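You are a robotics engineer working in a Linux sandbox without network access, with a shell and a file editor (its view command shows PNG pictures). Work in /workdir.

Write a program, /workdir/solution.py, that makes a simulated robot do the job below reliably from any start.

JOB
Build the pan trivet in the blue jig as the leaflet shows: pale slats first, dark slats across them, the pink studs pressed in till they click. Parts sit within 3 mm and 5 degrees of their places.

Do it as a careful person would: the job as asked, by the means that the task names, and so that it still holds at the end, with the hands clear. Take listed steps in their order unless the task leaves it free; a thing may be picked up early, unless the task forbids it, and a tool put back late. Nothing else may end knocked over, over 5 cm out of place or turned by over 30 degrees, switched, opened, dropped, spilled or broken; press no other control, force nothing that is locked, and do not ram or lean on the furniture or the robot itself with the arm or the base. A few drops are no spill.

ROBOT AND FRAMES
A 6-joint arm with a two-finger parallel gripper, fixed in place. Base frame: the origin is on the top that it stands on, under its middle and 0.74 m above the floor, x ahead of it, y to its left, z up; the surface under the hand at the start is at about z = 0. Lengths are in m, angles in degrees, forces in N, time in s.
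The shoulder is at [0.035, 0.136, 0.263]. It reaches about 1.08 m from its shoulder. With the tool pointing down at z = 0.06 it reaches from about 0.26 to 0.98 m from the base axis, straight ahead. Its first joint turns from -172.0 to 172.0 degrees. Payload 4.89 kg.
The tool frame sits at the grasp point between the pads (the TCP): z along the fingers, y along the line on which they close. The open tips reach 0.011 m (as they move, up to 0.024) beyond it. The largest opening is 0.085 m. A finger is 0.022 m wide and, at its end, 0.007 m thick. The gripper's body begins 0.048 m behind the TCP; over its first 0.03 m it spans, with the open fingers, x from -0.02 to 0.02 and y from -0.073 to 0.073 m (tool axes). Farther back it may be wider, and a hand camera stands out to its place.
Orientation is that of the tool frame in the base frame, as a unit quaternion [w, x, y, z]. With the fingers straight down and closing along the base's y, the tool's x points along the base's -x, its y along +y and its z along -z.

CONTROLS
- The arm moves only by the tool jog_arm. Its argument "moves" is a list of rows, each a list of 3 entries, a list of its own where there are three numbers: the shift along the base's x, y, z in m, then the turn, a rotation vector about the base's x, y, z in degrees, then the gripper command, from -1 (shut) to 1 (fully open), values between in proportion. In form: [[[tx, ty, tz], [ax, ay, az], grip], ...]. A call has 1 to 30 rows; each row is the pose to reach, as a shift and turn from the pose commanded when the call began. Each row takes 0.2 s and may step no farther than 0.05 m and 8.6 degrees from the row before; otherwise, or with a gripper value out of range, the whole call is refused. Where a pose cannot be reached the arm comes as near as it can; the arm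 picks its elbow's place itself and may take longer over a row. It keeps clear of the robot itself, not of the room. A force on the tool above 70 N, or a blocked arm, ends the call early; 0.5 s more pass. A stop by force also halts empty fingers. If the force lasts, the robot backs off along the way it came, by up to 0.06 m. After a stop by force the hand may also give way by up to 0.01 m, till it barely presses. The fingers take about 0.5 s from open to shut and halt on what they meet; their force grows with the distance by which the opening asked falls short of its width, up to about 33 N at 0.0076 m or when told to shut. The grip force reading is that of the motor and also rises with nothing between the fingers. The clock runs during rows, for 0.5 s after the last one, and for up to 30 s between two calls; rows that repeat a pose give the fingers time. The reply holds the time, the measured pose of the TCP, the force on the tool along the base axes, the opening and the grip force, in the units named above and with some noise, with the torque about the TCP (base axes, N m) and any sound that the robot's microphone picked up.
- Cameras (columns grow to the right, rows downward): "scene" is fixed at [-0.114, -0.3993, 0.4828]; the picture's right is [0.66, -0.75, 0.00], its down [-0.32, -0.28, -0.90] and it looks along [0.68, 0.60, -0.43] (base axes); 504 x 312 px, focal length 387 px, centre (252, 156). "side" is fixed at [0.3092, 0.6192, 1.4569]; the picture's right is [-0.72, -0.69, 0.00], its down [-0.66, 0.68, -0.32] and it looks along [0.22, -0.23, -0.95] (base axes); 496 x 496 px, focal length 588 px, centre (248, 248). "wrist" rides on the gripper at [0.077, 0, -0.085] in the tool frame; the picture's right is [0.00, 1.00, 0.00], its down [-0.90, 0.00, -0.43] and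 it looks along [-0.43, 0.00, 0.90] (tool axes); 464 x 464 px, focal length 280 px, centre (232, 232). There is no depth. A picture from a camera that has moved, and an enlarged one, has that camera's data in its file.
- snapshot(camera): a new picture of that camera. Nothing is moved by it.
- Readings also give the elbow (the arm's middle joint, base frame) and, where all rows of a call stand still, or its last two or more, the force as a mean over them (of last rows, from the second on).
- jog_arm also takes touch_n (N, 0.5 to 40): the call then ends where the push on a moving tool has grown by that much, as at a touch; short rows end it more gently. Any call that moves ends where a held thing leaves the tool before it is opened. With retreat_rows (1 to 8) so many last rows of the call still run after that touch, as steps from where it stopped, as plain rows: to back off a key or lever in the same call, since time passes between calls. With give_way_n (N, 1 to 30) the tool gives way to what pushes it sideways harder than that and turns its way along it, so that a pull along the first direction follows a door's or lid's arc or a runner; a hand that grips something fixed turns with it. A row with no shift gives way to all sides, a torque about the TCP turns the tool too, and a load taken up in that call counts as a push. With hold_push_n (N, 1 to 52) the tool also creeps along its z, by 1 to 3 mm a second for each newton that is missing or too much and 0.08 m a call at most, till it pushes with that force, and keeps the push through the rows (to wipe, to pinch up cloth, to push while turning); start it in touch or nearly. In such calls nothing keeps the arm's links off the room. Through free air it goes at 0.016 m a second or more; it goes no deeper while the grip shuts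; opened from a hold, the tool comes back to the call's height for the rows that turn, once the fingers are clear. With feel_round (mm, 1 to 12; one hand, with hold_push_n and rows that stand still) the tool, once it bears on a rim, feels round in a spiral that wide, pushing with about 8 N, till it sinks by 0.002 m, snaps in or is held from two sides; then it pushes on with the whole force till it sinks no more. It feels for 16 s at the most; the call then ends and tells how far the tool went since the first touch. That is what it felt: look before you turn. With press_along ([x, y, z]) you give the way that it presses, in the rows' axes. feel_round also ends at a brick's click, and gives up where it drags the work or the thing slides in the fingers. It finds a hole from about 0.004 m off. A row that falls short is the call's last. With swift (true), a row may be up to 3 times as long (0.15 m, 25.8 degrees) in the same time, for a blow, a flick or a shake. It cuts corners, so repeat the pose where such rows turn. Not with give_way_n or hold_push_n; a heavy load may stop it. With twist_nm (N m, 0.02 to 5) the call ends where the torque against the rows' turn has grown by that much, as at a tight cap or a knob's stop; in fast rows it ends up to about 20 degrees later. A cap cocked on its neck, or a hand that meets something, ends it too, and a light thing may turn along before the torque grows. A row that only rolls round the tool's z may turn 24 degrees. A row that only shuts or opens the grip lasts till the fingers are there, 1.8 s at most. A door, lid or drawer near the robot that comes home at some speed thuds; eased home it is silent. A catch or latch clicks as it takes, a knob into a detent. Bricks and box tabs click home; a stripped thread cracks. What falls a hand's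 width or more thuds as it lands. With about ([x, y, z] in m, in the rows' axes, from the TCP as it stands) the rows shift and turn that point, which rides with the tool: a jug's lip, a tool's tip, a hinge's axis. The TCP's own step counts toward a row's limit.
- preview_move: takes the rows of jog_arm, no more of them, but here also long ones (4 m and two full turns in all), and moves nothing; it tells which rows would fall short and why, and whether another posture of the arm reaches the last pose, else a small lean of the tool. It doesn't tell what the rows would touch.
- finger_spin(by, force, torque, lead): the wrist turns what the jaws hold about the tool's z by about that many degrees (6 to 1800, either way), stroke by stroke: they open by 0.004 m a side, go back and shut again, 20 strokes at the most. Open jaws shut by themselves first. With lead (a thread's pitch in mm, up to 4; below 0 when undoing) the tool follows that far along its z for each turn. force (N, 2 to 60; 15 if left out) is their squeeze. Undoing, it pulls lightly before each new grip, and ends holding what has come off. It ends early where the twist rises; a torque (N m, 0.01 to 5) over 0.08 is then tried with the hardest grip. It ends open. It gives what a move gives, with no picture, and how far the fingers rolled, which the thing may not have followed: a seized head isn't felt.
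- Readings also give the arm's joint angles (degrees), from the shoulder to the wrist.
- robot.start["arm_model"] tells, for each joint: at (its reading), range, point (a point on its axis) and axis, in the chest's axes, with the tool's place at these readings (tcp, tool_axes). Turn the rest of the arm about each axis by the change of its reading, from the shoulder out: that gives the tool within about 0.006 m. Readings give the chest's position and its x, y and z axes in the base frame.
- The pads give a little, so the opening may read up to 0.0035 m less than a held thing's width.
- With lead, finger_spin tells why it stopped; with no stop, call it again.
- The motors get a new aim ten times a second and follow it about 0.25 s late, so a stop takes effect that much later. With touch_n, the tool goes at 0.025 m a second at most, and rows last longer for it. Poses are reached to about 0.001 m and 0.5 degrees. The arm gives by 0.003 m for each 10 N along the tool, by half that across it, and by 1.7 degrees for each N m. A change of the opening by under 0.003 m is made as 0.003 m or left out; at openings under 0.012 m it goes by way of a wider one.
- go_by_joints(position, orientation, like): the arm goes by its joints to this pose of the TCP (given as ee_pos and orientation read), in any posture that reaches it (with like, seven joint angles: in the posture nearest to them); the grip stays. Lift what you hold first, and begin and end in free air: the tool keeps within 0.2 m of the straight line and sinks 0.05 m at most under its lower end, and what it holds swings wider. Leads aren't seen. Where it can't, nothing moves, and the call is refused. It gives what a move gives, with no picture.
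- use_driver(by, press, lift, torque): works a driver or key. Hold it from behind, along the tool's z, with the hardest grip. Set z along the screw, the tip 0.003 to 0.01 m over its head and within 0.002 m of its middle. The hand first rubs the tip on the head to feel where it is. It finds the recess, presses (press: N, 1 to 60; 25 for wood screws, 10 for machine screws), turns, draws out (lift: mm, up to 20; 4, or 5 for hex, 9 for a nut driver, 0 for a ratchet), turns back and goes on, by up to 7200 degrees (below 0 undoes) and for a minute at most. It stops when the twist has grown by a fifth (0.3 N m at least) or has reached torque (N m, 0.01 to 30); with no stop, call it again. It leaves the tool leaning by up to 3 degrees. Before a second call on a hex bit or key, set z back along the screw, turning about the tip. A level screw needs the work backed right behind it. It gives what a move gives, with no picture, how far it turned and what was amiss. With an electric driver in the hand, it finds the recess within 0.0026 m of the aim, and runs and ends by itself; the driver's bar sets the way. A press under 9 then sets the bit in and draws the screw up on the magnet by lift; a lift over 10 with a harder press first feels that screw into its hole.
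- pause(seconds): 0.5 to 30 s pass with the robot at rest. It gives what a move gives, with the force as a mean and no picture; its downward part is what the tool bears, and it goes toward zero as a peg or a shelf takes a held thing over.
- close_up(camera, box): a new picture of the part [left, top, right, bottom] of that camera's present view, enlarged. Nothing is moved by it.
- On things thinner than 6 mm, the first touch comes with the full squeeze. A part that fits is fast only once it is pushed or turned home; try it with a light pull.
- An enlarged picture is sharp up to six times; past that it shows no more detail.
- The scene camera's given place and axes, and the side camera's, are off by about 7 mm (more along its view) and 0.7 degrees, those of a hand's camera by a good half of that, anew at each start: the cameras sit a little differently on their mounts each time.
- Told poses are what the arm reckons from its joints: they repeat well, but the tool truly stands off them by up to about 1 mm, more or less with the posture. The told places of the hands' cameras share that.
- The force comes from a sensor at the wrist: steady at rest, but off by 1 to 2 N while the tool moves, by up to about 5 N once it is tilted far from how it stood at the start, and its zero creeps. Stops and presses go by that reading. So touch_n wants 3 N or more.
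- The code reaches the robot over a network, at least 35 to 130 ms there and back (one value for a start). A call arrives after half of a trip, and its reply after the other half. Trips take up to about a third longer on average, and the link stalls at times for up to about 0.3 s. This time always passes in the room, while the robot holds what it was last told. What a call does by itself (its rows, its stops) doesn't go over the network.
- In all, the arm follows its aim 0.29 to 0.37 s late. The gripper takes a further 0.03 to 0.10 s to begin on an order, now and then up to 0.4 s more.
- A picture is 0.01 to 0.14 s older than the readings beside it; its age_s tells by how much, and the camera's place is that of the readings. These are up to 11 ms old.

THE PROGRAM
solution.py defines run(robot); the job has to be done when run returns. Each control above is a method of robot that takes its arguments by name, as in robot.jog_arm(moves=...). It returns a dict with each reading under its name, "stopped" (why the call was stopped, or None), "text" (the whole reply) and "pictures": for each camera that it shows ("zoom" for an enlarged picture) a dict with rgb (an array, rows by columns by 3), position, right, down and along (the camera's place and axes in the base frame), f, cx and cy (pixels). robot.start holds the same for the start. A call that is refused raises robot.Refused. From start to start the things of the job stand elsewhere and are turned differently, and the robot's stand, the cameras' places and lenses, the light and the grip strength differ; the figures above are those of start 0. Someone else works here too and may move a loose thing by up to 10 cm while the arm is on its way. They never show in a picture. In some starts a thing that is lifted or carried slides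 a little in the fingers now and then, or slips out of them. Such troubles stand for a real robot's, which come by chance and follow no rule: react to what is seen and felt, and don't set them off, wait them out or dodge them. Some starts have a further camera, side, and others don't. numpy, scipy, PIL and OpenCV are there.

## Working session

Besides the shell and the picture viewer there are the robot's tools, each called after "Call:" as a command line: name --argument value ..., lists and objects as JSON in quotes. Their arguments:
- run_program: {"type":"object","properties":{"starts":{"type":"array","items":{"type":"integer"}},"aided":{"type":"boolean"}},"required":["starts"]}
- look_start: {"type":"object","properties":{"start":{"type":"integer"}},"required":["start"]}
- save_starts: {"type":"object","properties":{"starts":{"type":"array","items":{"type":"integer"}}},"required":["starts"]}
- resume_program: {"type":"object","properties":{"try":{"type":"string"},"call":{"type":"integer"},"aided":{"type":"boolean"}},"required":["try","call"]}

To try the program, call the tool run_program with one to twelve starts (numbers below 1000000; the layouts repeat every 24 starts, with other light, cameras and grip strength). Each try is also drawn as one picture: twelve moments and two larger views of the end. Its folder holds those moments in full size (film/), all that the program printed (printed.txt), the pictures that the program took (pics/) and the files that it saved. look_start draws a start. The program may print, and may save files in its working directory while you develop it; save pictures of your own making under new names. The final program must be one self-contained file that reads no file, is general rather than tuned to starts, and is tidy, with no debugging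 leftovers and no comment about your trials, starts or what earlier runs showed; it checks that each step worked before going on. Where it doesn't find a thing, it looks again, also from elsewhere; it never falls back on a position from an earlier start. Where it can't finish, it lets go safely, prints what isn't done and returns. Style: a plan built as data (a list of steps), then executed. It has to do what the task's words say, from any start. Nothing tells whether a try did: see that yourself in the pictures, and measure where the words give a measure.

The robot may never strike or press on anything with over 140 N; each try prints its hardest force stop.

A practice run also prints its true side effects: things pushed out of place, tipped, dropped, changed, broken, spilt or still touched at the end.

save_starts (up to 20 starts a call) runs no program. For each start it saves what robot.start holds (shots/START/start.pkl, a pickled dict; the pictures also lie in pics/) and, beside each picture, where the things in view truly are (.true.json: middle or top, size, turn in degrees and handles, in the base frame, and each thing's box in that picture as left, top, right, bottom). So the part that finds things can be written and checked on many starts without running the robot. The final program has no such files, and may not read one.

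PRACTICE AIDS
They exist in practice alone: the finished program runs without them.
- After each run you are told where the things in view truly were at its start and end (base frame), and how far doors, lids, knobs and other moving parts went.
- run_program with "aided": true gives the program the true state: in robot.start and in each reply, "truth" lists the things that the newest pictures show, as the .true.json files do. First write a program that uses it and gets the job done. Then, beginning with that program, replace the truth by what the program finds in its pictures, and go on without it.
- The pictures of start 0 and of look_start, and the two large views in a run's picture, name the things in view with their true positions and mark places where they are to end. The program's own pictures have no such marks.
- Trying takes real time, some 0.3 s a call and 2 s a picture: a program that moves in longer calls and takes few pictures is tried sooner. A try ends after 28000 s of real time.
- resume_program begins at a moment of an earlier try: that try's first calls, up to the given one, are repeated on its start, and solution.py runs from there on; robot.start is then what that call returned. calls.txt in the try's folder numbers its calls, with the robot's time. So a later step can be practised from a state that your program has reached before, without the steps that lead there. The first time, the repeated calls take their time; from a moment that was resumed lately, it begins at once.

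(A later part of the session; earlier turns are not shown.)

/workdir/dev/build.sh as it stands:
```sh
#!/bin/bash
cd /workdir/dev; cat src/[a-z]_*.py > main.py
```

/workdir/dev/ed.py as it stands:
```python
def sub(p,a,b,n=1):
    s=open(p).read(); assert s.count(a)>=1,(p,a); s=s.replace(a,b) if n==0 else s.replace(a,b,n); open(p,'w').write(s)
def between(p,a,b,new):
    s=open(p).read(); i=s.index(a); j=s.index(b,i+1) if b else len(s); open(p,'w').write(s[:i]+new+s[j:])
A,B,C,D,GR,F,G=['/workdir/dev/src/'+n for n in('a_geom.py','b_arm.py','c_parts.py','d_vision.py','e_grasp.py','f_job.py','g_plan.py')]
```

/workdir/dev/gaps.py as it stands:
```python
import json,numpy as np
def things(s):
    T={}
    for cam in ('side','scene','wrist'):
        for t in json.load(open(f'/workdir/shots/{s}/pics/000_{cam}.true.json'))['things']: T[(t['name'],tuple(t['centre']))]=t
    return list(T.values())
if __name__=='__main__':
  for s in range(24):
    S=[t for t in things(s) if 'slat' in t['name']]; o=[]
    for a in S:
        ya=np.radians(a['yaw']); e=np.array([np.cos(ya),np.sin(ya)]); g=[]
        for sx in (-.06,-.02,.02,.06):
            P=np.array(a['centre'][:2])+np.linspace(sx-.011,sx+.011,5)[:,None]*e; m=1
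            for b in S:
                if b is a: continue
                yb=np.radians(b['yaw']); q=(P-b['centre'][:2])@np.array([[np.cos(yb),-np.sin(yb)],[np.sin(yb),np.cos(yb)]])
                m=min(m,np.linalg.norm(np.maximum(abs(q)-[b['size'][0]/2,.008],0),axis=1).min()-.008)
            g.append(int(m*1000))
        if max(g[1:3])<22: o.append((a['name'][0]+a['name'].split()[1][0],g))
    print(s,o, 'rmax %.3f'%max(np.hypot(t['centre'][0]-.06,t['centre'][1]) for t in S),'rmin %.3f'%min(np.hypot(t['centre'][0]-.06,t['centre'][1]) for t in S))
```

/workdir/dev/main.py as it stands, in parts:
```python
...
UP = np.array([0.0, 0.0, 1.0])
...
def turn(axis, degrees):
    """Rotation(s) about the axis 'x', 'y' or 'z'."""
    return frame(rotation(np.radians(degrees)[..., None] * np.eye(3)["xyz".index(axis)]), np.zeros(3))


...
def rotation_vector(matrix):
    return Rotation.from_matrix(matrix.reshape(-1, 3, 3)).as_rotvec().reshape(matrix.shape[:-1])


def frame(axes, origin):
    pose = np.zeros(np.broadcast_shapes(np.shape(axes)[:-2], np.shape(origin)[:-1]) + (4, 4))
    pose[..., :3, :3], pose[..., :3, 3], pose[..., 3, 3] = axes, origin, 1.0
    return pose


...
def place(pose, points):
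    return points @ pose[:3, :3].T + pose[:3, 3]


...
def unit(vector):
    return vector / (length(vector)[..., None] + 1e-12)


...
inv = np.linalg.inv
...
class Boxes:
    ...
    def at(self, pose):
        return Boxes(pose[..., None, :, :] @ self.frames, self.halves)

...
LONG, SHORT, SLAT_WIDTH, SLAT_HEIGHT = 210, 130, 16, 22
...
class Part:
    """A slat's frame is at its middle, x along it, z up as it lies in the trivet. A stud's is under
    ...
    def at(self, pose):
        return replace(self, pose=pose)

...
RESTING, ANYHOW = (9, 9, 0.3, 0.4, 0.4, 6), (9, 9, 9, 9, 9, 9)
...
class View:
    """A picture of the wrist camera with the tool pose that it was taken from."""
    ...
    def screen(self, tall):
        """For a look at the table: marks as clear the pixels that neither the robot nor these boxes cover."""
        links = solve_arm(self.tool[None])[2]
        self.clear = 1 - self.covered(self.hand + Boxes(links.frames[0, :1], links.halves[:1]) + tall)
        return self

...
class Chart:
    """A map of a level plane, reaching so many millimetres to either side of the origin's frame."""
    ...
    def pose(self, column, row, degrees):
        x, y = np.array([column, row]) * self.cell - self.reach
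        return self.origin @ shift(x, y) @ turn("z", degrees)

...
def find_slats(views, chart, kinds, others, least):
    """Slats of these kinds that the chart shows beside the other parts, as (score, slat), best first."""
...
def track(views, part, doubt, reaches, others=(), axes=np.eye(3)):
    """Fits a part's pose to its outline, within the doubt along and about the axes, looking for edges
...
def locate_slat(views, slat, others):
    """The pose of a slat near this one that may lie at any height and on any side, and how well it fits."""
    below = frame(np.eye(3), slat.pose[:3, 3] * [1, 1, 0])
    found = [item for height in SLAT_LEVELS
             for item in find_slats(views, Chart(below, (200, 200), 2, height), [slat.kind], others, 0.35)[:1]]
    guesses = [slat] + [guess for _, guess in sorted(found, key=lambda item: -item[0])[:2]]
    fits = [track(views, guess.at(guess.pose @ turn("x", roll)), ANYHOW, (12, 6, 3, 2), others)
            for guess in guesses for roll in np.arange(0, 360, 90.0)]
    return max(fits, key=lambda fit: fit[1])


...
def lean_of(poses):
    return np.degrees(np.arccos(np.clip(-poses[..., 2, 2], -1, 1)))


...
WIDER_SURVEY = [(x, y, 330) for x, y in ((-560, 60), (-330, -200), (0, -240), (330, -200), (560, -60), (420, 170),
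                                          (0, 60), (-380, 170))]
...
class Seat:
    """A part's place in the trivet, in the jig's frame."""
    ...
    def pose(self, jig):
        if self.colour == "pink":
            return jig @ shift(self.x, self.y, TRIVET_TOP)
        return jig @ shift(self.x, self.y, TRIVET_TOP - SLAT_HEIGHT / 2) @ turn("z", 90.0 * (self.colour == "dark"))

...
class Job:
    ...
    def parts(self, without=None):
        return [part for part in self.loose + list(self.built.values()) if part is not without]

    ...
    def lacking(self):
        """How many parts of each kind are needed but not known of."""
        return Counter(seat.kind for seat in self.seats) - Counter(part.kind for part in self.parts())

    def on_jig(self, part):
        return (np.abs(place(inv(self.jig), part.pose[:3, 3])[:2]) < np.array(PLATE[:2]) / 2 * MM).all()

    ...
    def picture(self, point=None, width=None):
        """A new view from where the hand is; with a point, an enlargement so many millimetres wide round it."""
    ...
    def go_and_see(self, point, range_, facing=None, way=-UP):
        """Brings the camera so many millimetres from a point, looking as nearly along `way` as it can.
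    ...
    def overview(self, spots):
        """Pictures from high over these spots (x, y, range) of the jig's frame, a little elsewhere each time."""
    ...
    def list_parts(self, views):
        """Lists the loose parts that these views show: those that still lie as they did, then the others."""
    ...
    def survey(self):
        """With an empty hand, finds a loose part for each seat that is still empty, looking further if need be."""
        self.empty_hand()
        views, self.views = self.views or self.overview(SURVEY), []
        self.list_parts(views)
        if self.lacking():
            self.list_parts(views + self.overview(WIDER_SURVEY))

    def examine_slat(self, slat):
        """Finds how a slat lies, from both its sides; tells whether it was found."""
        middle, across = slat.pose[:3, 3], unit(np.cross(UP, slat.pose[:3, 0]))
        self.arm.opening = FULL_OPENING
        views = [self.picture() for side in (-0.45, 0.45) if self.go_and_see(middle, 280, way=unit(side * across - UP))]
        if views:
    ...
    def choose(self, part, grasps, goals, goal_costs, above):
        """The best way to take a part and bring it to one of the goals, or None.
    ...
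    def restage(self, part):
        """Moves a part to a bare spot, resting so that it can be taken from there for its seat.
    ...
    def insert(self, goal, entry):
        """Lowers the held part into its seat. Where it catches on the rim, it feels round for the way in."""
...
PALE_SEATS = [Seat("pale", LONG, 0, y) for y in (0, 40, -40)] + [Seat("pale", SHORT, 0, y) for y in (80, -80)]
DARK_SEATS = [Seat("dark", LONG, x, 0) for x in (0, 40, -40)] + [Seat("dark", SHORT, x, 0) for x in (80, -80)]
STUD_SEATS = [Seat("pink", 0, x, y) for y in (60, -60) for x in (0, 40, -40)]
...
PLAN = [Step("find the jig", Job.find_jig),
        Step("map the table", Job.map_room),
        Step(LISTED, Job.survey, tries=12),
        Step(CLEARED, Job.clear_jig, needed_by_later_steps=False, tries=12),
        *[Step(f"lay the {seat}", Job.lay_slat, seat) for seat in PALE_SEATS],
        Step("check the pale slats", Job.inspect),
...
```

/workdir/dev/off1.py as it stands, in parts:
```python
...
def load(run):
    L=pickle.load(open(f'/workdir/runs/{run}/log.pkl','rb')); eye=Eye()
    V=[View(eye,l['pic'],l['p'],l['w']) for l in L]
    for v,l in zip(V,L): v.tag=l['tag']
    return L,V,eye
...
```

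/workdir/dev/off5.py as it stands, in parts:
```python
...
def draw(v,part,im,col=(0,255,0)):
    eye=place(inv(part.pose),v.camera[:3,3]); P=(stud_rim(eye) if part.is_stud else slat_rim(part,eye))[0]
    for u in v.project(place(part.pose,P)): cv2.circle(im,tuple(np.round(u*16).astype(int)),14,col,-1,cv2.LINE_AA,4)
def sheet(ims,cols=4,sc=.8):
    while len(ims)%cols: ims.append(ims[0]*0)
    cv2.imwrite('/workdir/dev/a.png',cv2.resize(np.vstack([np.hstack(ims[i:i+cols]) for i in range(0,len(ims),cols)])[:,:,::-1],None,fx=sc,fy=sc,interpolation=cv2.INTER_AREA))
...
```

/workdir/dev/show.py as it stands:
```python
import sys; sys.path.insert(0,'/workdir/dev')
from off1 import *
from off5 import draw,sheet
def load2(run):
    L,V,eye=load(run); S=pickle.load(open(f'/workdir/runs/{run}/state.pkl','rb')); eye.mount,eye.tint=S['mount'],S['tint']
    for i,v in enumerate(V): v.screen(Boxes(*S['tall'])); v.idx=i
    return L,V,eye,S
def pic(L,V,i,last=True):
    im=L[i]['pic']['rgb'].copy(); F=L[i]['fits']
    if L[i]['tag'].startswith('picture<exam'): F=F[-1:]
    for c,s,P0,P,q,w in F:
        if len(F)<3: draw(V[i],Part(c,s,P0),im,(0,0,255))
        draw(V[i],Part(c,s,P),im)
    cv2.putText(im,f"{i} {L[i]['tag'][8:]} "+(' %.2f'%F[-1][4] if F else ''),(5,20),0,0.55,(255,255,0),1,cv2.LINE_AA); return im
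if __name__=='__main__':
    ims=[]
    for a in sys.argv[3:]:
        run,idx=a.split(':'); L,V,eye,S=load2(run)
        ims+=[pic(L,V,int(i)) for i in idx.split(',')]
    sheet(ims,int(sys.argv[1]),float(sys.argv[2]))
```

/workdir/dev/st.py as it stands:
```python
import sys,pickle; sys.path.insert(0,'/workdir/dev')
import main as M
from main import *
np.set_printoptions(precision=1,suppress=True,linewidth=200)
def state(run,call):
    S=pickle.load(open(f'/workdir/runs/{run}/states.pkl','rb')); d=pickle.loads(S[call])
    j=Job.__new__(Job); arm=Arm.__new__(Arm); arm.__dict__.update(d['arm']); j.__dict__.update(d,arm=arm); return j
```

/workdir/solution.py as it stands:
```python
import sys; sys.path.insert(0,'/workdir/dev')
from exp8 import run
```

```bash
cd /workdir/dev; grep -E "DROP|TROUBLE|examined.*dark|parts|take<" ../runs/044_start1020/trace.txt | grep -v " err " | cut -c1-200 | sed -n 28,100p
```

```text
    track 58 take<fetch<fill dark 210 d [-0.2  0.3  0.   0.   0.  -0. ] q1.00 at [223.9  71.7  11.2]
   DROP ('dark', 210) [132.3  23.5  91.6]
TROUBLE the part slipped out of the fingers call 225
STEP find the loose parts t424 real366 call 225
    parts [59, 60, 61, 62, 63] da210(281,38,11)1 da130(159,-14,11)1 da210(379,23,12)1 da130(320,47,11)1 da210(212,62,11)0 pi0(-260,-99,17)0 pi0(-219,-42,7)0 pi0(42,-142,7)0 pi0(262,-245,7)0 pi0(-332,2
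    examined 65 ('dark', 210) [ 211.2   61.1   12.5 -118.2 -135.7    0.3] z [-0. -0. -1.] True True
    track 66 take<restage<fetch dark 210 d [-0.2 -0.2  0.  -0.1 -0.1  0. ] q0.99 at [211.   60.9  12.5]
    track 68 take<restage<fetch dark 210 d [ 0.   0.1 -2.2 -1.6 -0.   0.3] q0.99 at [ 120.7 -218.4  104.9]
    examined 70 ('dark', 210) [  80.1 -221.    10.9    0.6   -0.2    0. ] z [0. 0. 1.] True True
    track 71 take<fetch<fill dark 210 d [ 0.1  0.2 -0.   0.  -0.  -0. ] q0.92 at [  80.2 -220.8   10.9]
    track 73 take<fetch<fill dark 210 d [ 0.   0.3 -0.   0.1  0.1 -0.1] q1.00 at [280.7  37.6  11.2]
   DROP ('dark', 210) [40.4 20.2 88.3]
TROUBLE the part slipped out of the fingers call 295
STEP find the loose parts t568 real484 call 295
    parts [74, 75, 76, 77, 78] da130(159,-14,11)1 da210(379,23,12)1 da130(320,47,11)1 da210(84,2,44)0 pi0(-219,-42,7)0 pi0(-260,-99,17)0 pi0(-332,215,7)0 pi0(42,-142,7)0 pi0(262,-245,7)0 pi0(426,-71,7
    examined 80 ('dark', 210) [81.   3.  39.  65.1 65.1 71.9] z [0.  1.  0.1] True True
    track 81 take<restage<fetch dark 210 d [ 0.1 -0.2  1.7  0.   0.2  0.1] q0.31 at [82.7  3.1 39.1]
TROUBLE the part is not where it was call 315
STEP find the loose parts t616 real520 call 315
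    parts [82, 83, 84, 85, 86] da130(159,-14,11)1 da210(379,23,12)1 da130(320,47,11)1 da210(82,6,33)0 pi0(42,-143,7)0 pi0(-332,214,7)0 pi0(-260,-99,17)0 pi0(-220,-42,7)0 pi0(426,-71,7)0 pi0(261,-245,7
    examined 88 ('dark', 210) [80.9  3.  39.5 63.3 63.2 73.1] z [0.  1.  0.1] True True
    track 89 take<restage<fetch dark 210 d [ 0.5 -0.2  1.7  0.   0.   0. ] q0.39 at [82.6  3.4 39.5]
TROUBLE the part is not where it was call 332
STEP find the loose parts t655 real551 call 332
    parts [90, 91, 92, 93, 94] da130(159,-14,11)1 da210(379,23,12)1 da130(320,47,11)1 da210(84,4,44)0 pi0(262,-245,7)0 pi0(-332,214,7)0 pi0(426,-70,7)0 pi0(-260,-99,17)0 pi0(-220,-42,7)0 pi0(42,-143,7
    examined 96 ('dark', 210) [81.   3.1 38.9 65.9 65.8 71.7] z [0.  1.  0.1] True True
    track 97 take<restage<fetch dark 210 d [-0.7 -0.1  1.6  0.   0.   0. ] q0.40 at [82.6  2.4 38.9]
TROUBLE the part is not where it was call 350
STEP find the loose parts t701 real587 call 350
    parts [98, 99, 100, 101, 102] da130(159,-14,11)1 da210(379,23,12)1 da130(320,47,11)1 da210(84,4,44)0 pi0(-220,-42,7)0 pi0(-332,215,7)0 pi0(43,-142,7)0 pi0(262,-245,7)0 pi0(-260,-99,17)0 pi0(427,-7
    track 103 take<fetch<fill dark 210 d [-0.1  0.8  0.  -0.   0.  -0.1] q0.95 at [378.6  22.6  11.7]
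    examined 106 ('dark', 210) [80.7  1.9 39.5 58.5 58.6 75.7] z [0.  1.  0.2] True True
    track 107 take<restage<fetch dark 210 d [ 0.4 -0.4  1.6  0.   0.1  0.1] q0.31 at [82.4  2.3 39.5]
TROUBLE the part is not where it was call 384
STEP find the loose parts t774 real646 call 384
    parts [108, 109, 110, 111, 112] da130(159,-14,11)1 da130(320,47,11)1 da210(82,2,44)0 pi0(-332,214,7)0 pi0(42,-143,7)0 pi0(262,-244,7)0 pi0(-220,-42,7)0 pi0(426,-71,7)0 pi0(-260,-100,17)0
    examined 114 ('dark', 210) [80.4  1.3 40.  60.9 61.2 74.4] z [-0.   1.   0.2] True True
    track 115 take<restage<fetch dark 210 d [-0.8 -0.4  2.   0.  -0.1  0.1] q0.39 at [82.4  0.6 40. ]
TROUBLE the part is not where it was call 401
STEP find the loose parts t810 real676 call 401
    parts [116, 117, 118, 119, 120] da130(159,-14,11)1 da130(320,47,11)1 da210(84,2,44)0 pi0(-219,-42,7)0 pi0(-260,-99,17)0 pi0(262,-245,7)0 pi0(-332,214,7)0 pi0(42,-142,7)0 pi0(426,-70,7)0
    examined 122 ('dark', 210) [80.4  1.4 40.1 61.5 61.7 74.1] z [0.  1.  0.2] True True
    track 123 take<restage<fetch dark 210 d [-0.6 -0.4  2.   0.   0.1  0.1] q0.33 at [82.4  0.8 40.1]
TROUBLE the part is not where it was call 420
STEP find the loose parts t856 real713 call 420
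    parts [124, 125, 126, 127, 128] da130(159,-14,11)1 da130(320,47,11)1 da210(84,2,44)0 pi0(-219,-42,7)0 pi0(42,-142,7)0 pi0(262,-244,7)0 pi0(-332,215,7)0 pi0(-259,-100,17)0 pi0(427,-71,7)0
    examined 130 ('dark', 210) [81.   1.5 39.6 60.4 60.8 74.5] z [-0.   1.   0.2] True True
    track 131 take<restage<fetch dark 210 d [-0.2 -0.3  1.5  0.   0.1  0. ] q0.34 at [82.6  1.3 39.6]
TROUBLE the part is not where it was call 438
STEP find the loose parts t902 real749 call 438
    parts [132, 133, 134, 135, 136] da130(159,-14,11)1 da130(320,47,11)1 da210(82,2,44)0 pi0(-220,-42,7)0 pi0(426,-71,7)0 pi0(262,-245,7)0 pi0(-332,215,7)0 pi0(-260,-99,17)0 pi0(42,-143,7)0
    examined 138 ('dark', 210) [80.6  1.5 40.2 60.5 60.7 74.7] z [0.  1.  0.2] True True
    track 139 take<restage<fetch dark 210 d [-1.2 -0.3  1.7 -0.  -0.1  0.1] q0.41 at [82.3  0.3 40.2]
TROUBLE the fingers did not close on the part call 460
STEP find the loose parts t948 real790 call 460
    parts [140, 141, 142, 143, 144] da130(159,-14,11)1 da130(320,47,11)1 da210(84,4,44)0 pi0(-219,-42,7)0 pi0(-260,-100,17)0 pi0(42,-142,7)0 pi0(-332,215,7)0 pi0(262,-245,7)0 pi0(426,-70,7)0
    examined 146 ('dark', 210) [80.3  3.  39.6 58.8 58.9 75.7] z [0.  1.  0.2] True True
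    track 147 take<restage<fetch dark 210 d [-0.7 -0.3  0.9 -0.   0.1 -0.1] q0.38 at [81.2  2.3 39.5]
TROUBLE the part is not where it was call 479
STEP find the loose parts t995 real826 call 479
    parts [148, 149, 150, 151, 152] da130(159,-14,11)1 da130(320,47,11)1 da210(84,4,44)0 pi0(-220,-42,7)0 pi0(-260,-100,17)0 pi0(42,-142,7)0 pi0(262,-245,7)0 pi0(-332,215,7)0 pi0(426,-70,7)0
    examined 154 ('dark', 210) [80.4  2.9 39.4 59.4 59.5 75.3] z [0.  1.  0.2] True True
    track 155 take<restage<fetch dark 210 d [-0.8 -0.3  1.2 -0.   0.1 -0.1] q0.38 at [81.6  2.1 39.4]
TROUBLE the part is not where it was call 499
STEP find the loose parts t1042 real860 call 499
    parts [156, 157, 158, 159, 160] da130(159,-14,11)1 da130(320,47,11)1 da210(82,4,44)0 pi0(-260,-99,17)0 pi0(-219,-42,7)0 pi0(-332,215,7)0 pi0(42,-142,7)0 pi0(263,-245,7)0 pi0(424,-69,17)0
    examined 162 ('dark', 210) [80.7  3.3 39.  55.2 55.7 77.2] z [-0.   0.9  0.3] True True
    track 163 take<restage<fetch dark 210 d [-0.2 -0.2  0.3 -0.  -0.2 -0.1] q0.48 at [81.  3. 39.]
    track 165 take<restage<fetch dark 210 d [-0.  -1.2 -0.  -1.5 -0.1 -0.2] q0.87 at [ 118.6 -218.7  105.8]
    examined 167 ('dark', 210) [  79.6 -220.7   11.3    0.1    0.6 -179.6] z [-0. -0.  1.] True True
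    track 168 take<fetch<fill dark 210 d [-0.4 -0.3 -0.  -0.   0.   0. ] q0.96 at [  80.  -220.4   11.3]
    track 170 take<fetch<fill dark 130 d [-0.2  1.1  0.1  0.  -0.1  2.2] q1.00 at [157.9 -14.5  11.5]
   DROP ('dark', 130) [132.4   9.8  89.5]
```

```bash
cd /workdir/dev; python3 show.py 3 1 044_start1020:79,80,81,87,88,89 && cp a.png /tmp/a1.png; python3 show.py 3 1 044_start1021:67,68,69,74,76,92 && cp a.png /tmp/a2.png
```

```text
(no output)
```

View /tmp/a1.png

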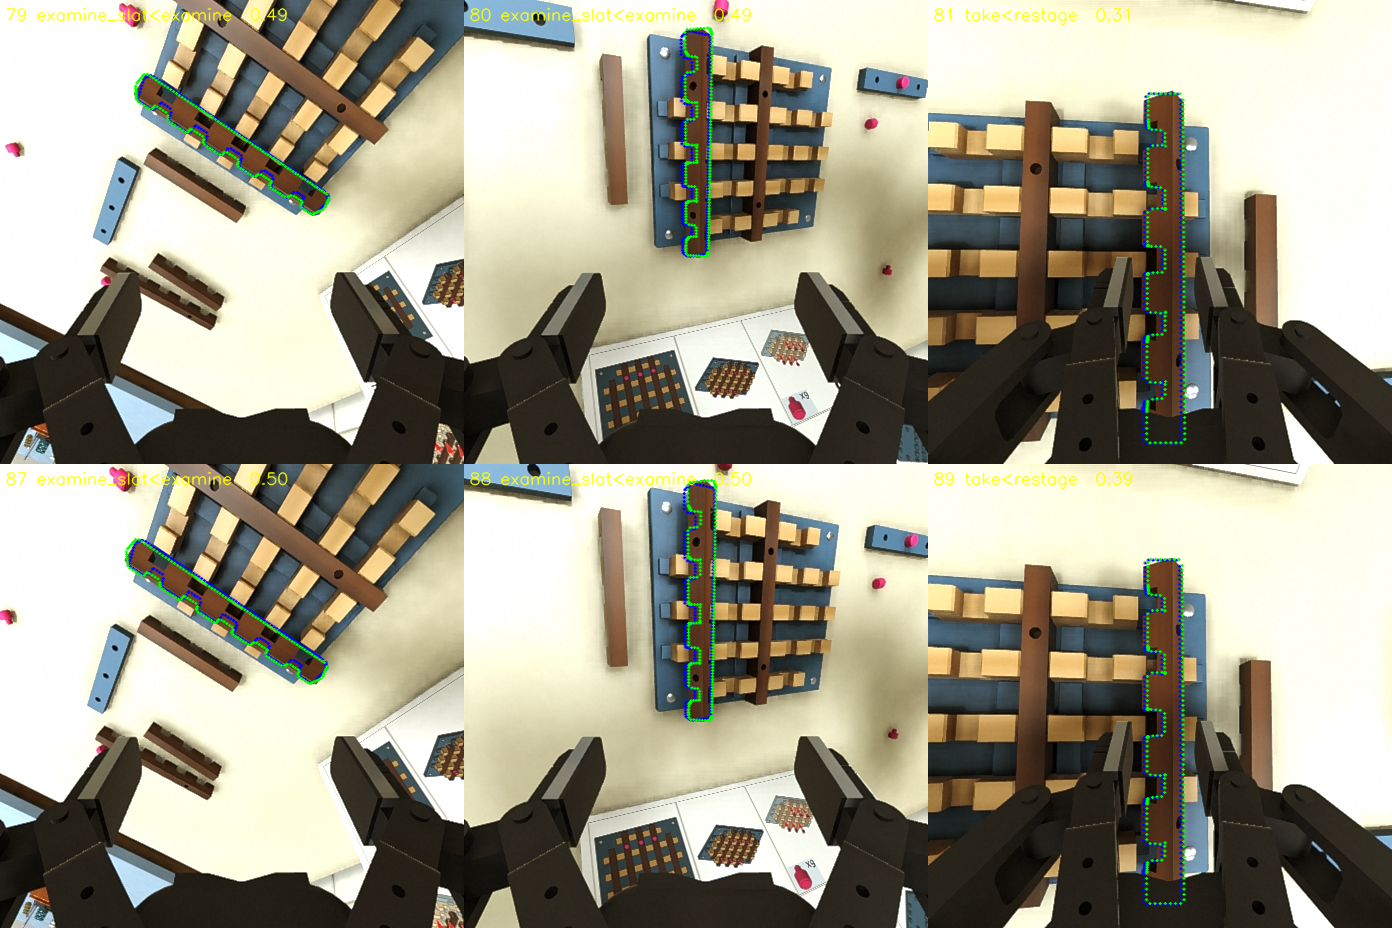

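View /tmp/a2.png

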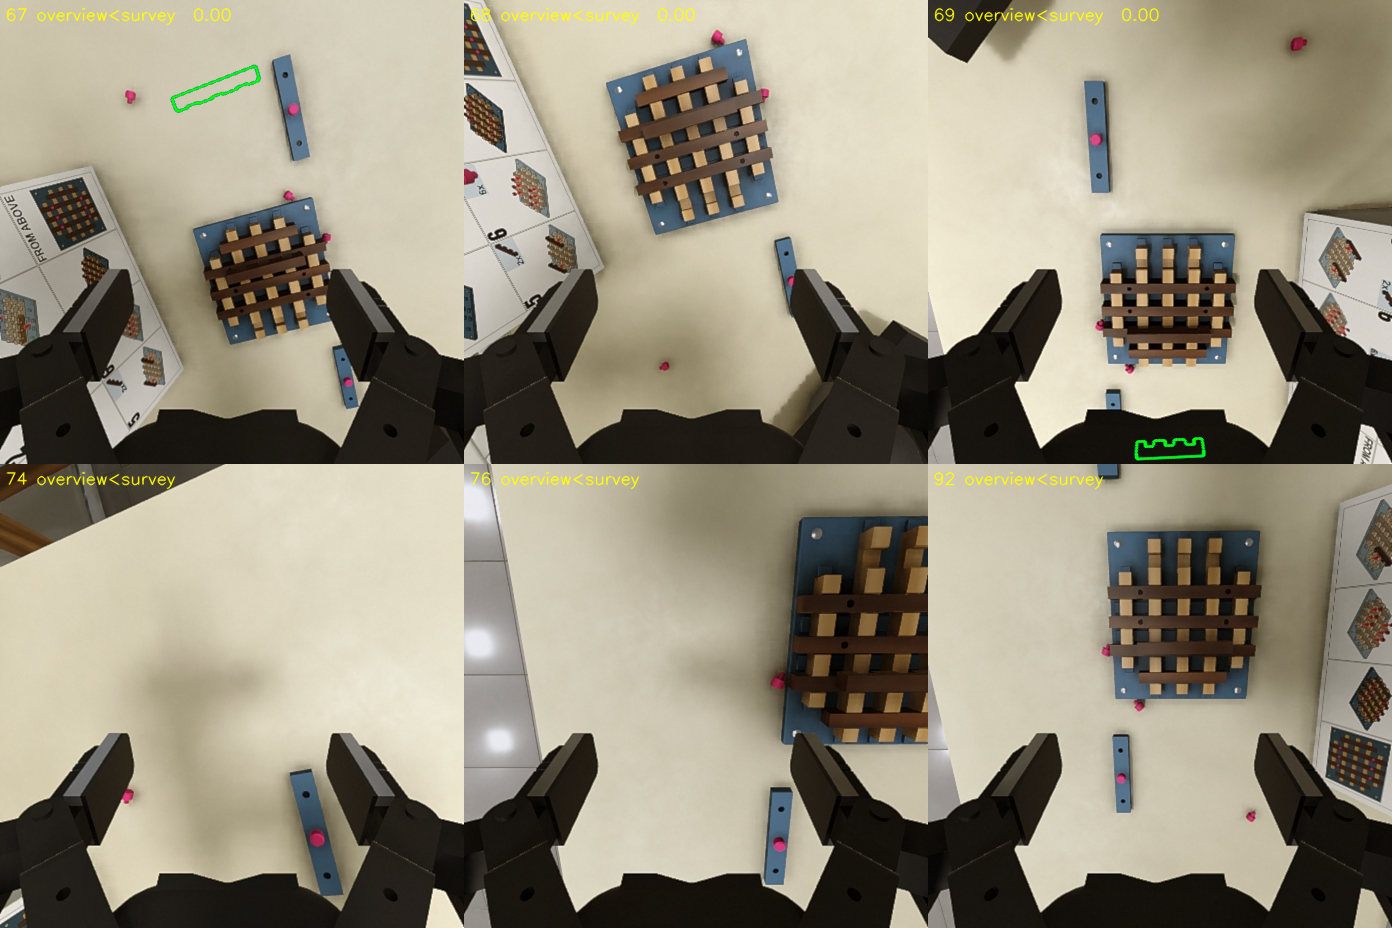

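```bash
cd /workdir/dev; cat show.py | head -30; cat > /tmp/t2.py <<'E'
import sys,time; sys.path.insert(0,'/workdir/dev')
from st import *
run='044_start1020'
L=pickle.load(open(f'/workdir/runs/{run}/log.pkl','rb'))
def six(T): return np.r_[T[:3,3]*1000,np.degrees(rotation_vector(T[:3,:3]))]
for call,idx in ((315,(87,88)),(332,(95,96)),(401,(121,122))):
    S=pickle.load(open(f'/workdir/runs/{run}/states.pkl','rb')); c=min(k for k in S if k>call)
    j=state(run,c)
    views=[View(j.eye,L[i]['pic'],L[i]['p'],L[i]['w']).screen(j.tall) for i in idx]
    slat=[p for p in j.loose if p.kind==('dark',210) and j.on_jig(p)][0]; others=j.parts(slat)
    for roll in np.arange(0,360,45.):
        t=time.time(); P,q=track(views, slat.at(slat.pose@turn('x',roll)), ANYHOW,(12,6,3,2),others)
        print(roll,(inv(j.jig)@P)[:3,3]*1000,'z row',np.round(P[2,:3],2).tolist(),'%.2f'%q,'t%.1f'%(time.time()-t))
E
python3 /tmp/t2.py
```

```text
import sys; sys.path.insert(0,'/workdir/dev')
from off1 import *
from off5 import draw,sheet
def load2(run):
    L,V,eye=load(run); S=pickle.load(open(f'/workdir/runs/{run}/state.pkl','rb')); eye.mount,eye.tint=S['mount'],S['tint']
    for i,v in enumerate(V): v.screen(Boxes(*S['tall'])); v.idx=i
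    return L,V,eye,S
def pic(L,V,i,last=True):
    im=L[i]['pic']['rgb'].copy(); F=L[i]['fits']
    if L[i]['tag'].startswith('picture<exam'): F=F[-1:]
    for c,s,P0,P,q,w in F:
        if len(F)<3: draw(V[i],Part(c,s,P0),im,(0,0,255))
        draw(V[i],Part(c,s,P),im)
    cv2.putText(im,f"{i} {L[i]['tag'][8:]} "+(' %.2f'%F[-1][4] if F else ''),(5,20),0,0.55,(255,255,0),1,cv2.LINE_AA); return im
if __name__=='__main__':
    ims=[]
    for a in sys.argv[3:]:
        run,idx=a.split(':'); L,V,eye,S=load2(run)
        ims+=[pic(L,V,int(i)) for i in idx.split(',')]
    sheet(ims,int(sys.argv[1]),float(sys.argv[2]))
0.0 [81.7  2.9 37.4] z row [0.0, 0.07, 1.0] 0.64 t0.1
45.0 [81.7  2.9 38.7] z row [0.0, 0.79, 0.61] 0.91 t0.1
90.0 [80.7  2.7 40. ] z row [0.0, 0.98, 0.21] 0.69 t0.1
135.0 [81.8  2.7 38.7] z row [0.0, 0.82, -0.57] 0.69 t0.1
180.0 [81.7  2.4 37.4] z row [0.0, -0.07, -1.0] 0.64 t0.1
225.0 [81.7  3.  38.7] z row [0.0, -0.8, -0.6] 0.57 t0.1
270.0 [81.8  2.5 38.7] z row [0.0, -0.82, 0.57] 0.50 t0.1
315.0 [81.8  2.4 38.7] z row [0.0, -0.82, 0.57] 0.49 t0.1
0.0 [81.7  3.  36.9] z row [0.0, 0.08, 1.0] 0.64 t0.1
45.0 [81.6  3.  38.4] z row [0.0, 0.8, 0.6] 0.89 t0.1
90.0 [81.   3.2 38.8] z row [0.0, 1.0, 0.07] 0.72 t0.1
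135.0 [81.7  2.9 38.3] z row [0.0, 0.82, -0.57] 0.72 t0.1
180.0 [81.6  2.5 37.1] z row [0.0, -0.07, -1.0] 0.64 t0.1
225.0 [81.6  3.  38.4] z row [0.0, -0.8, -0.6] 0.54 t0.1
270.0 [81.6  2.5 38.4] z row [0.0, -0.82, 0.57] 0.50 t0.1
315.0 [81.6  2.4 38.5] z row [0.0, -0.81, 0.58] 0.49 t0.2
0.0 [82.6  1.6 34.9] z row [-0.0, 0.22, 0.98] 0.61 t0.1
45.0 [81.7  1.5 38.4] z row [0.0, 0.77, 0.64] 0.89 t0.1
90.0 [80.4  1.4 40.1] z row [0.0, 0.98, 0.18] 0.79 t0.1
135.0 [81.8  1.5 38. ] z row [-0.0, 0.85, -0.53] 0.70 t0.1
180.0 [81.7  1.1 36.9] z row [0.0, -0.1, -0.99] 0.62 t0.1
225.0 [81.7  1.5 38.3] z row [-0.0, -0.77, -0.64] 0.51 t0.1
270.0 [82.4  1.2 36.3] z row [-0.0, -0.92, 0.39] 0.48 t0.1
315.0 [82.2  1.1 36.8] z row [-0.0, -0.9, 0.44] 0.44 t0.1
```

```bash
cd /workdir/dev; cat > /tmp/t3.py <<'E'
import sys,time; sys.path.insert(0,'/workdir/dev')
from st import *
run='044_start1020'
L=pickle.load(open(f'/workdir/runs/{run}/log.pkl','rb'))
for call,idx in ((315,(87,88)),(401,(121,122))):
    S=pickle.load(open(f'/workdir/runs/{run}/states.pkl','rb')); c=min(k for k in S if k>call)
    j=state(run,c)
    views=[View(j.eye,L[i]['pic'],L[i]['p'],L[i]['w']).screen(j.tall) for i in idx]
    slat=[p for p in j.loose if p.kind==('dark',210) and j.on_jig(p)][0]; others=j.parts(slat)
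    slat.pose,q=track(views, slat.at(slat.pose@turn('x',45.)), ANYHOW,(12,6,3,2),others)
    def take(part,grasps,goals,gc,above):
        p=j.choose(part,grasps(part),goals,gc,above)
        print('  choose',None if p is None else (p.opening,lean_of(p.tool),lean_of(p.goal@p.grasp),place(p.grasp,np.array([0,0,.0237]))*1000))
        return None
    j.take=take
    print(j.restage(slat))
E
python3 /tmp/t3.py
```

```text
  choose (30, np.float64(59.49804523078472), np.float64(39.99975400103657), array([60. ,  0. ,  8.4]))
  choose None
False
  choose (30, np.float64(58.45374896268454), np.float64(39.99975400103657), array([60. ,  0. ,  8.4]))
  choose None
False
```

```bash
cd /workdir/dev; cat > /tmp/e.py <<'E'
import sys; sys.path.insert(0,'/workdir/dev')
from ed import *
sub(D,"for roll in np.arange(0, 360, 90.0)]\n    return max(fits","for roll in np.arange(0, 360, 45.0)]\n    return max(fits")
sub(F,'''        if self.lacking():
            self.list_parts(views + self.overview(WIDER_SURVEY))
''','''        if self.lacking():
            self.list_parts(views + self.overview(WIDER_SURVEY) + self.look_round_jig())

    def look_round_jig(self):
        """Slanting pictures of the jig from all sides. They show what has fallen onto a slat of its own colour."""
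        ways = unit((self.jig @ turn("z", np.arange(0, 360, 90.0)))[:, :3, 0] - UP)
        return [self.picture() for way in ways if self.go_and_see(self.jig[:3, 3], 300, way=way)]
''')
E
python3 /tmp/e.py; ./build.sh; python3 lint.py
cat > exp9.py <<'E'
import hooks
hooks.RESUME=('044_start1021',299)
from hooks import run
E
printf "import sys; sys.path.insert(0,'/workdir/dev')\nfrom exp9 import run\n" > ../solution.py; sed -n 295,302p ../runs/044_start1021/calls.txt | cut -c1-150
```

```text
1782 lines; longest 120
['            print(f"{step.name}: {trouble}")', '    print("not done: " + "; ".join(left) if left else "the trivet is built")']
295 584.5 s jog_arm
296 586.3 s jog_arm
297 589.2 s jog_arm
298 590.3 s jog_arm
299 591.9 s jog_arm
300 593.2 s jog_arm
301 596.8 s jog_arm
302 596.8 s snapshot
```

Call:
resume_program --try "044_start1021" --call 299

```text
start 1021: the program ran to its end; ended at 1405 s after 365 calls; force stops 0; side effects: none; picture: runs/045_start1021/film.png
truly, at the start (base frame, m): long pale slat middle [0.424, -0.201, 0.011], turned 42.0 degrees; short pale slat middle [0.48, -0.049, 0.011], turned 50.0 degrees; long pale slat middle [0.408, -0.051, 0.011], turned 45.0 degrees; long pale slat middle [0.418, 0.014, 0.011], turned 42.0 degrees; short pale slat middle [0.225, -0.054, 0.011], turned 25.0 degrees; short dark slat middle [0.73, -0.33, 0.011], turned 56.0 degrees; long dark slat middle [0.752, -0.395, 0.011], turned 41.0 degrees; long dark slat middle [0.791, -0.446, 0.011], turned 50.0 degrees; short dark slat middle [0.785, -0.514, 0.011], turned 49.0 degrees; long dark slat middle [0.818, -0.566, 0.011], turned 57.0 degrees; silicone stud middle [0.408, 0.096, 0.008], turned 54.0 degrees; silicone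 stud middle [0.301, -0.18, 0.013], turned -45.0 degrees; silicone stud middle [0.504, -0.403, 0.008], turned 114.0 degrees; silicone stud middle [0.599, -0.434, 0.008], turned 173.0 degrees; silicone stud middle [0.668, -0.548, 0.013], turned -45.0 degrees; silicone stud middle [0.893, -0.442, 0.008], turned 107.0 degrees
truly, at the end (base frame, m): long pale slat middle [0.555, -0.293, 0.023], turned -45.0 degrees; short pale slat middle [0.612, -0.237, 0.023], turned 135.0 degrees; long pale slat middle [0.584, -0.265, 0.023], turned -45.0 degrees; long pale slat middle [0.527, -0.322, 0.023], turned -45.0 degrees; short pale slat middle [0.499, -0.35, 0.023], turned -45.0 degrees; short dark slat middle [0.612, -0.35, 0.023], turned 45.0 degrees; long dark slat middle [0.555, -0.293, 0.023], turned 45.0 degrees; long dark slat middle [0.584, -0.322, 0.023], turned 45.0 degrees; short dark slat middle [0.58, -0.316, 0.045], turned 45.0 degrees; long dark slat middle [0.528, -0.265, 0.023], turned -135.0 degrees; silicone stud middle [0.301, -0.18, 0.013], turned -45.0 degrees; silicone stud middle [0.504, -0.403, 0.008], turned 114.0 degrees; silicone stud middle [0.599, -0.434, 0.008], turned 173.0 degrees; silicone stud middle [0.668, -0.548, 0.013], turned -45.0 degrees; silicone stud middle [0.893, -0.442, 0.008], turned 107.0 degrees; leaflet middle [0.815, -0.106, 0.133], turned -42.0 degrees
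find the loose parts: there is no free way for the arm
find the loose parts: there is no free way for the arm
lay the short dark slat at (-80, 0): no part for it is in sight
lay the short dark slat at (-80, 0): no part for it is in sight
lay the short dark slat at (-80, 0): no part for it is in sight
find the loose parts: there is no free way for the arm
lay the short dark slat at (-80, 0): no part for it is in sight
lay the short dark slat at (-80, 0): no part for it is in sight
lay the short dark slat at (-80, 0): no part for it is in sight
lay the short dark slat at (-80, 0): no part for it is in sight
lay the short dark slat at (-80, 0): the part is not where it was
not done: lay the short dark slat at (-80, 0); check the dark slats; press in the stud at (0, 60); press in the stud at (40, 60); press in the stud at (-40, 60); press in the stud at (0, -60); press in the stud at (40, -60); press in the stud at (-40, -60); check the trivet
```

```bash
cd /workdir/dev
grep -E "parts|examined|take<|TROUBLE" ../runs/045_start1021/trace.txt | cut -c1-260 | tail -32; cat off1.py | head -30
```

```text
    parts [41, 42, 43, 44, 45, 46, 47, 48, 49, 50, 51, 52, 53, 54, 55, 56, 57] pi0(44,-115,7)0 pi0(131,-67,7)0 pi0(-260,-100,17)0 pi0(260,-99,17)0 pi0(344,134,7)0 pi0(-379,170,7)0
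TROUBLE no part for it is in sight call 416
STEP find the loose parts t835 real523 call 416
    parts [58, 59, 60, 61, 62] pi0(131,-67,7)0 pi0(-379,169,7)0 pi0(345,133,7)0 pi0(-260,-100,17)0 pi0(259,-99,17)0 pi0(43,-114,7)0
    parts [58, 59, 60, 61, 62, 63, 64, 65, 66, 67, 68, 69, 70, 71, 72, 73, 74] pi0(131,-67,7)0 pi0(43,-115,7)0 pi0(-260,-100,17)0 pi0(345,133,7)0 pi0(259,-99,17)0 pi0(-379,169,7)0
TROUBLE no part for it is in sight call 450
STEP find the loose parts t913 real575 call 450
    parts [75, 76, 77, 78, 79] pi0(132,-66,7)0 pi0(-379,170,7)0 pi0(-261,-100,17)0 pi0(346,133,7)0 pi0(260,-100,17)0 pi0(42,-114,7)0
TROUBLE there is no free way for the arm call 476
STEP find the loose parts t978 real617 call 476
    parts [87, 88, 89, 90, 91] pi0(132,-67,7)0 pi0(260,-99,17)0 pi0(43,-113,7)0 pi0(345,133,7)0 pi0(-261,-100,17)0 pi0(-379,169,7)0
    parts [87, 88, 89, 90, 91, 92, 93, 94, 95, 96, 97, 98, 99, 100, 101, 102, 103] pi0(132,-67,7)0 pi0(43,-114,7)0 pi0(260,-99,17)0 pi0(-260,-100,17)0 pi0(344,134,7)0 pi0(-379,169,7)0
TROUBLE no part for it is in sight call 510
STEP find the loose parts t1047 real673 call 510
    parts [104, 105, 106, 107, 108] pi0(131,-67,7)0 pi0(43,-114,7)0 pi0(-379,170,7)0 pi0(-260,-100,17)0 pi0(345,133,7)0 pi0(260,-100,17)0
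    parts [104, 105, 106, 107, 108, 109, 110, 111, 112, 113, 114, 115, 116, 117, 118, 119, 120] pi0(43,-115,7)0 pi0(131,-67,7)0 pi0(-260,-100,17)0 pi0(344,134,7)0 pi0(260,-99,17)0 pi0(-379,170,7)0
TROUBLE no part for it is in sight call 545
STEP find the loose parts t1128 real734 call 545
    parts [121, 122, 123, 124, 125] pi0(131,-67,7)0 pi0(260,-100,17)0 pi0(345,133,7)0 pi0(-378,169,7)0 pi0(43,-114,7)0 pi0(-262,-103,7)0
    parts [121, 122, 123, 124, 125, 126, 127, 128, 129, 130, 131, 132, 133, 134, 135, 136, 137] pi0(131,-67,7)0 pi0(43,-115,7)0 pi0(260,-99,17)0 pi0(345,133,7)0 pi0(-260,-100,17)0 pi0(-379,170,7)0
TROUBLE no part for it is in sight call 581
STEP find the loose parts t1216 real793 call 581
    parts [138, 139, 140, 141, 142] pi0(131,-67,7)0 pi0(345,134,7)0 pi0(-260,-100,17)0 pi0(-378,169,7)0 pi0(260,-99,17)0 pi0(44,-112,17)0
    parts [138, 139, 140, 141, 142, 143, 144, 145, 146, 147, 148, 149, 150, 151, 152, 153, 154] pi0(131,-67,7)0 pi0(43,-115,7)0 pi0(-260,-100,17)0 pi0(345,134,7)0 pi0(260,-100,17)0 pi0(-379,170,7)0
TROUBLE no part for it is in sight call 615
STEP find the loose parts t1294 real842 call 615
    parts [155, 156, 157, 158, 159] da130(28,0,44)0 pi0(131,-67,7)0 pi0(-379,169,7)0 pi0(-260,-100,17)0 pi0(260,-99,17)0 pi0(43,-115,7)0 pi0(344,133,7)0
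    examined 161 ('dark', 130) [28.  0. 44.  0. -0. 90.] z [0. 0. 1.] False False
TROUBLE the part is not where it was call 629
STEP find the loose parts t1331 real866 call 629
    parts [162, 163, 164, 165, 166] pi0(132,-67,7)0 pi0(-260,-100,17)0 pi0(345,134,7)0 pi0(44,-114,7)0 pi0(260,-99,17)0 pi0(-379,169,7)0
    parts [162, 163, 164, 165, 166, 167, 168, 169, 170, 171, 172, 173, 174, 175, 176, 177, 178] pi0(132,-67,7)0 pi0(44,-114,7)0 pi0(-260,-100,17)0 pi0(345,134,7)0 pi0(260,-99,17)0 pi0(-379,169,7)0
import sys,pickle,time; sys.path.insert(0,'/workdir/dev')
from main import *
from gaps import things
np.set_printoptions(precision=1,suppress=True,linewidth=190)
def load(run):
    L=pickle.load(open(f'/workdir/runs/{run}/log.pkl','rb')); eye=Eye()
    V=[View(eye,l['pic'],l['p'],l['w']) for l in L]
    for v,l in zip(V,L): v.tag=l['tag']
    return L,V,eye
def six(T): return np.r_[T[:3,3]*1000,np.degrees(rotation_vector(T[:3,:3]))]
if __name__=='__main__':
  ims=[]
  for s in map(int,sys.argv[1].split(',')):
    L,V,eye=load(f'013_start{s}'); S=[v for v in V if v.tag=='survey']; C=[v for v in V if v.tag=='cal']
    t0=time.time(); eye.tint=table_tint(S)
    ch=Chart(np.eye(4),(1000,1000),5,12); J=ch.rectangles(ch.draw(V[:3],'blue')[0],[PLATE],0.6)[0][1]
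    if J[:2,1]@J[:2,3]<0: J=J@turn('z',180.)
    t1=time.time(); J,e=calibrate(eye,C+S[:1],J); t2=time.time()
    F=find_leaflet(S,J); t3=time.time()
    print(s,'tint',eye.tint*100,'jig',J[:3,3]*1000,'%.2f'%heading(J),'e %.2f'%e,'mount',six(inv(CAMERA)@eye.mount),'leaf %.2f'%DEBUG['leaf'],None if F is None else six(inv(J)@F)[[0,1,5]])
    pm=ch.__class__(J,(660,340),2,0); pap=np.mean([pm.draw([v],'paper')[0] for v in S],0)
    if F is not None:
        for v in S: v.clear*=1-v.covered(leaflet_boxes(F))
    ch=Chart(J,(660,340),2,11); W,seen=ch.draw(S,'wood'); sl=find_slats(S,ch); t4=time.time(); st=find_studs(S,ch)
    ch2=Chart(J,(660,340),3,12); rk=[r for r in ch2.rectangles(ch2.draw(S,'blue')[0],[PLATE,RACK],0.6) if r[0]==RACK]
    print('   racks',len(rk),'n',len(sl),len(st),'t',np.diff([t0,t1,t2,t3,t4,time.time()]))
    T=things(s); o=[]
    for p in sl:
        t=min(T,key=lambda t:length(np.array(t['centre'])-p.pose[:3,3]))
        P,q=fit_slat(S,p,(10,10,.3,.5,.3,5),(4,2,2))
```

```bash
cd /workdir/dev; cat > /tmp/t4.py <<'E'
import sys,time; sys.path.insert(0,'/workdir/dev')
from st import *
from off5 import draw,sheet
run='045_start1021'
L=pickle.load(open(f'/workdir/runs/{run}/log.pkl','rb'))
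j=state(run,450)
V=lambda idx:[View(j.eye,L[i]['pic'],L[i]['p'],L[i]['w']).screen(j.tall) for i in idx]
true=Part('dark',130,frame(turn('z',45.)[:3,:3],np.array([.580,-.316,.045])))
print((inv(j.jig)@true.pose)[:3,3]*1000)
views=V(range(58,75)); ims=[]
for v,i in zip(views[-4:],range(71,75)):
    im=L[i]['pic']['rgb'].copy(); draw(v,true,im); ims.append(im)
for name,vs in (('all',views),('slant',views[-4:]),('first',views[:5])):
    ch=Chart(j.jig,(150,150),2,44); val=ch.draw(vs,'dark',j.parts())
    ims.append(cv2.resize(np.dstack([val*255]*3).astype(np.uint8),(464,464),interpolation=cv2.INTER_NEAREST))
    print(name,[(round(s,2),(inv(j.jig)@p.pose)[:3,3]*1000) for s,p in find_slats(vs,ch,[('dark',130)],j.parts(),0.2)])
    print('  track true',track(vs,true,ANYHOW,(12,6,3,2),j.parts())[1])
print('examine views',track(V([160,161]),true,ANYHOW,(12,6,3,2),j.parts())[1])
im=L[160]['pic']['rgb'].copy(); draw(V([160])[0],true,im); ims.append(im)
sheet(ims,4,0.8)
E
python3 /tmp/t4.py
```

```text
[34.1  0.8 45.1]
all [(np.float32(0.35), array([32., -0., 44.])), (np.float32(0.23), array([-2., 28., 44.]))]
  track true 0.3425925925925926
slant [(np.float32(0.23), array([68.,  2., 44.])), (np.float32(0.22), array([-2., 28., 44.]))]
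  track true 0.5333333333333333
first [(np.float32(0.38), array([30.,  0., 44.])), (np.float32(0.27), array([78.,  2., 44.]))]
  track true 0.2857142857142857
examine views 0.0
```

View /workdir/dev/a.png

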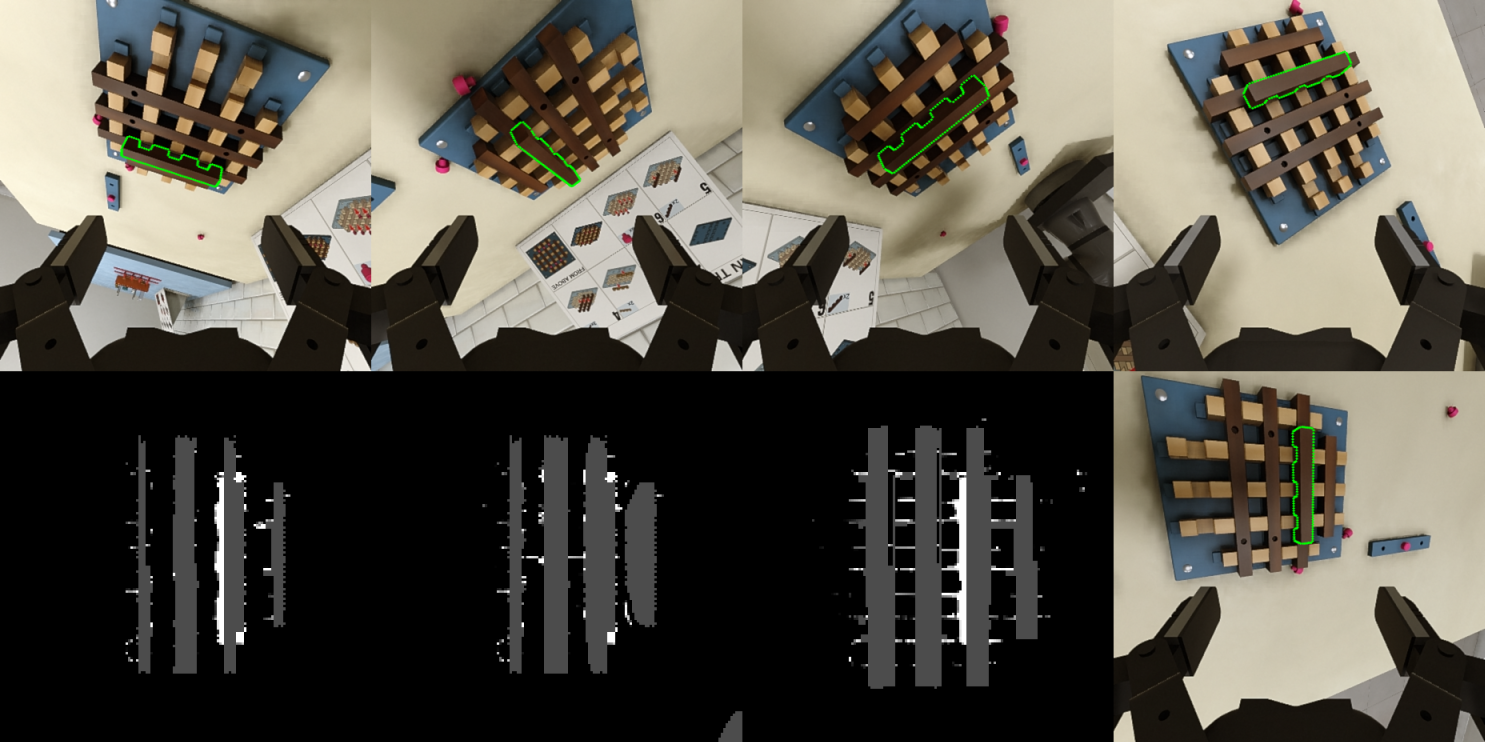

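```bash
cd /workdir/dev; cat > /tmp/e.py <<'E'
import sys; sys.path.insert(0,'/workdir/dev')
from ed import *
sub(F,'''            self.list_parts(views + self.overview(WIDER_SURVEY) + self.look_round_jig())

    def look_round_jig(self):
        """Slanting pictures of the jig from all sides. They show what has fallen onto a slat of its own colour."""
        ways = unit((self.jig @ turn("z", np.arange(0, 360, 90.0)))[:, :3, 0] - UP)
        return [self.picture() for way in ways if self.go_and_see(self.jig[:3, 3], 300, way=way)]
''','''            self.list_parts(views + self.overview(WIDER_SURVEY))
''')
sub(G,'for x in (0, 40, -40)] + [Seat("dark", SHORT, x, 0) for x in (80, -80)]','for x in (-40, 0, 40)] + [Seat("dark", SHORT, x, 0) for x in (-80, 80)]')
E
python3 /tmp/e.py; ./build.sh; python3 lint.py
cat > exp9.py <<'E'
import hooks
hooks.RESUME=('044_start1020',295)
from hooks import *
def run(robot):
    del M.PLAN[-7:]
    hooks.run(robot)
E
```

```text
1777 lines; longest 120
['            print(f"{step.name}: {trouble}")', '    print("not done: " + "; ".join(left) if left else "the trivet is built")']
```

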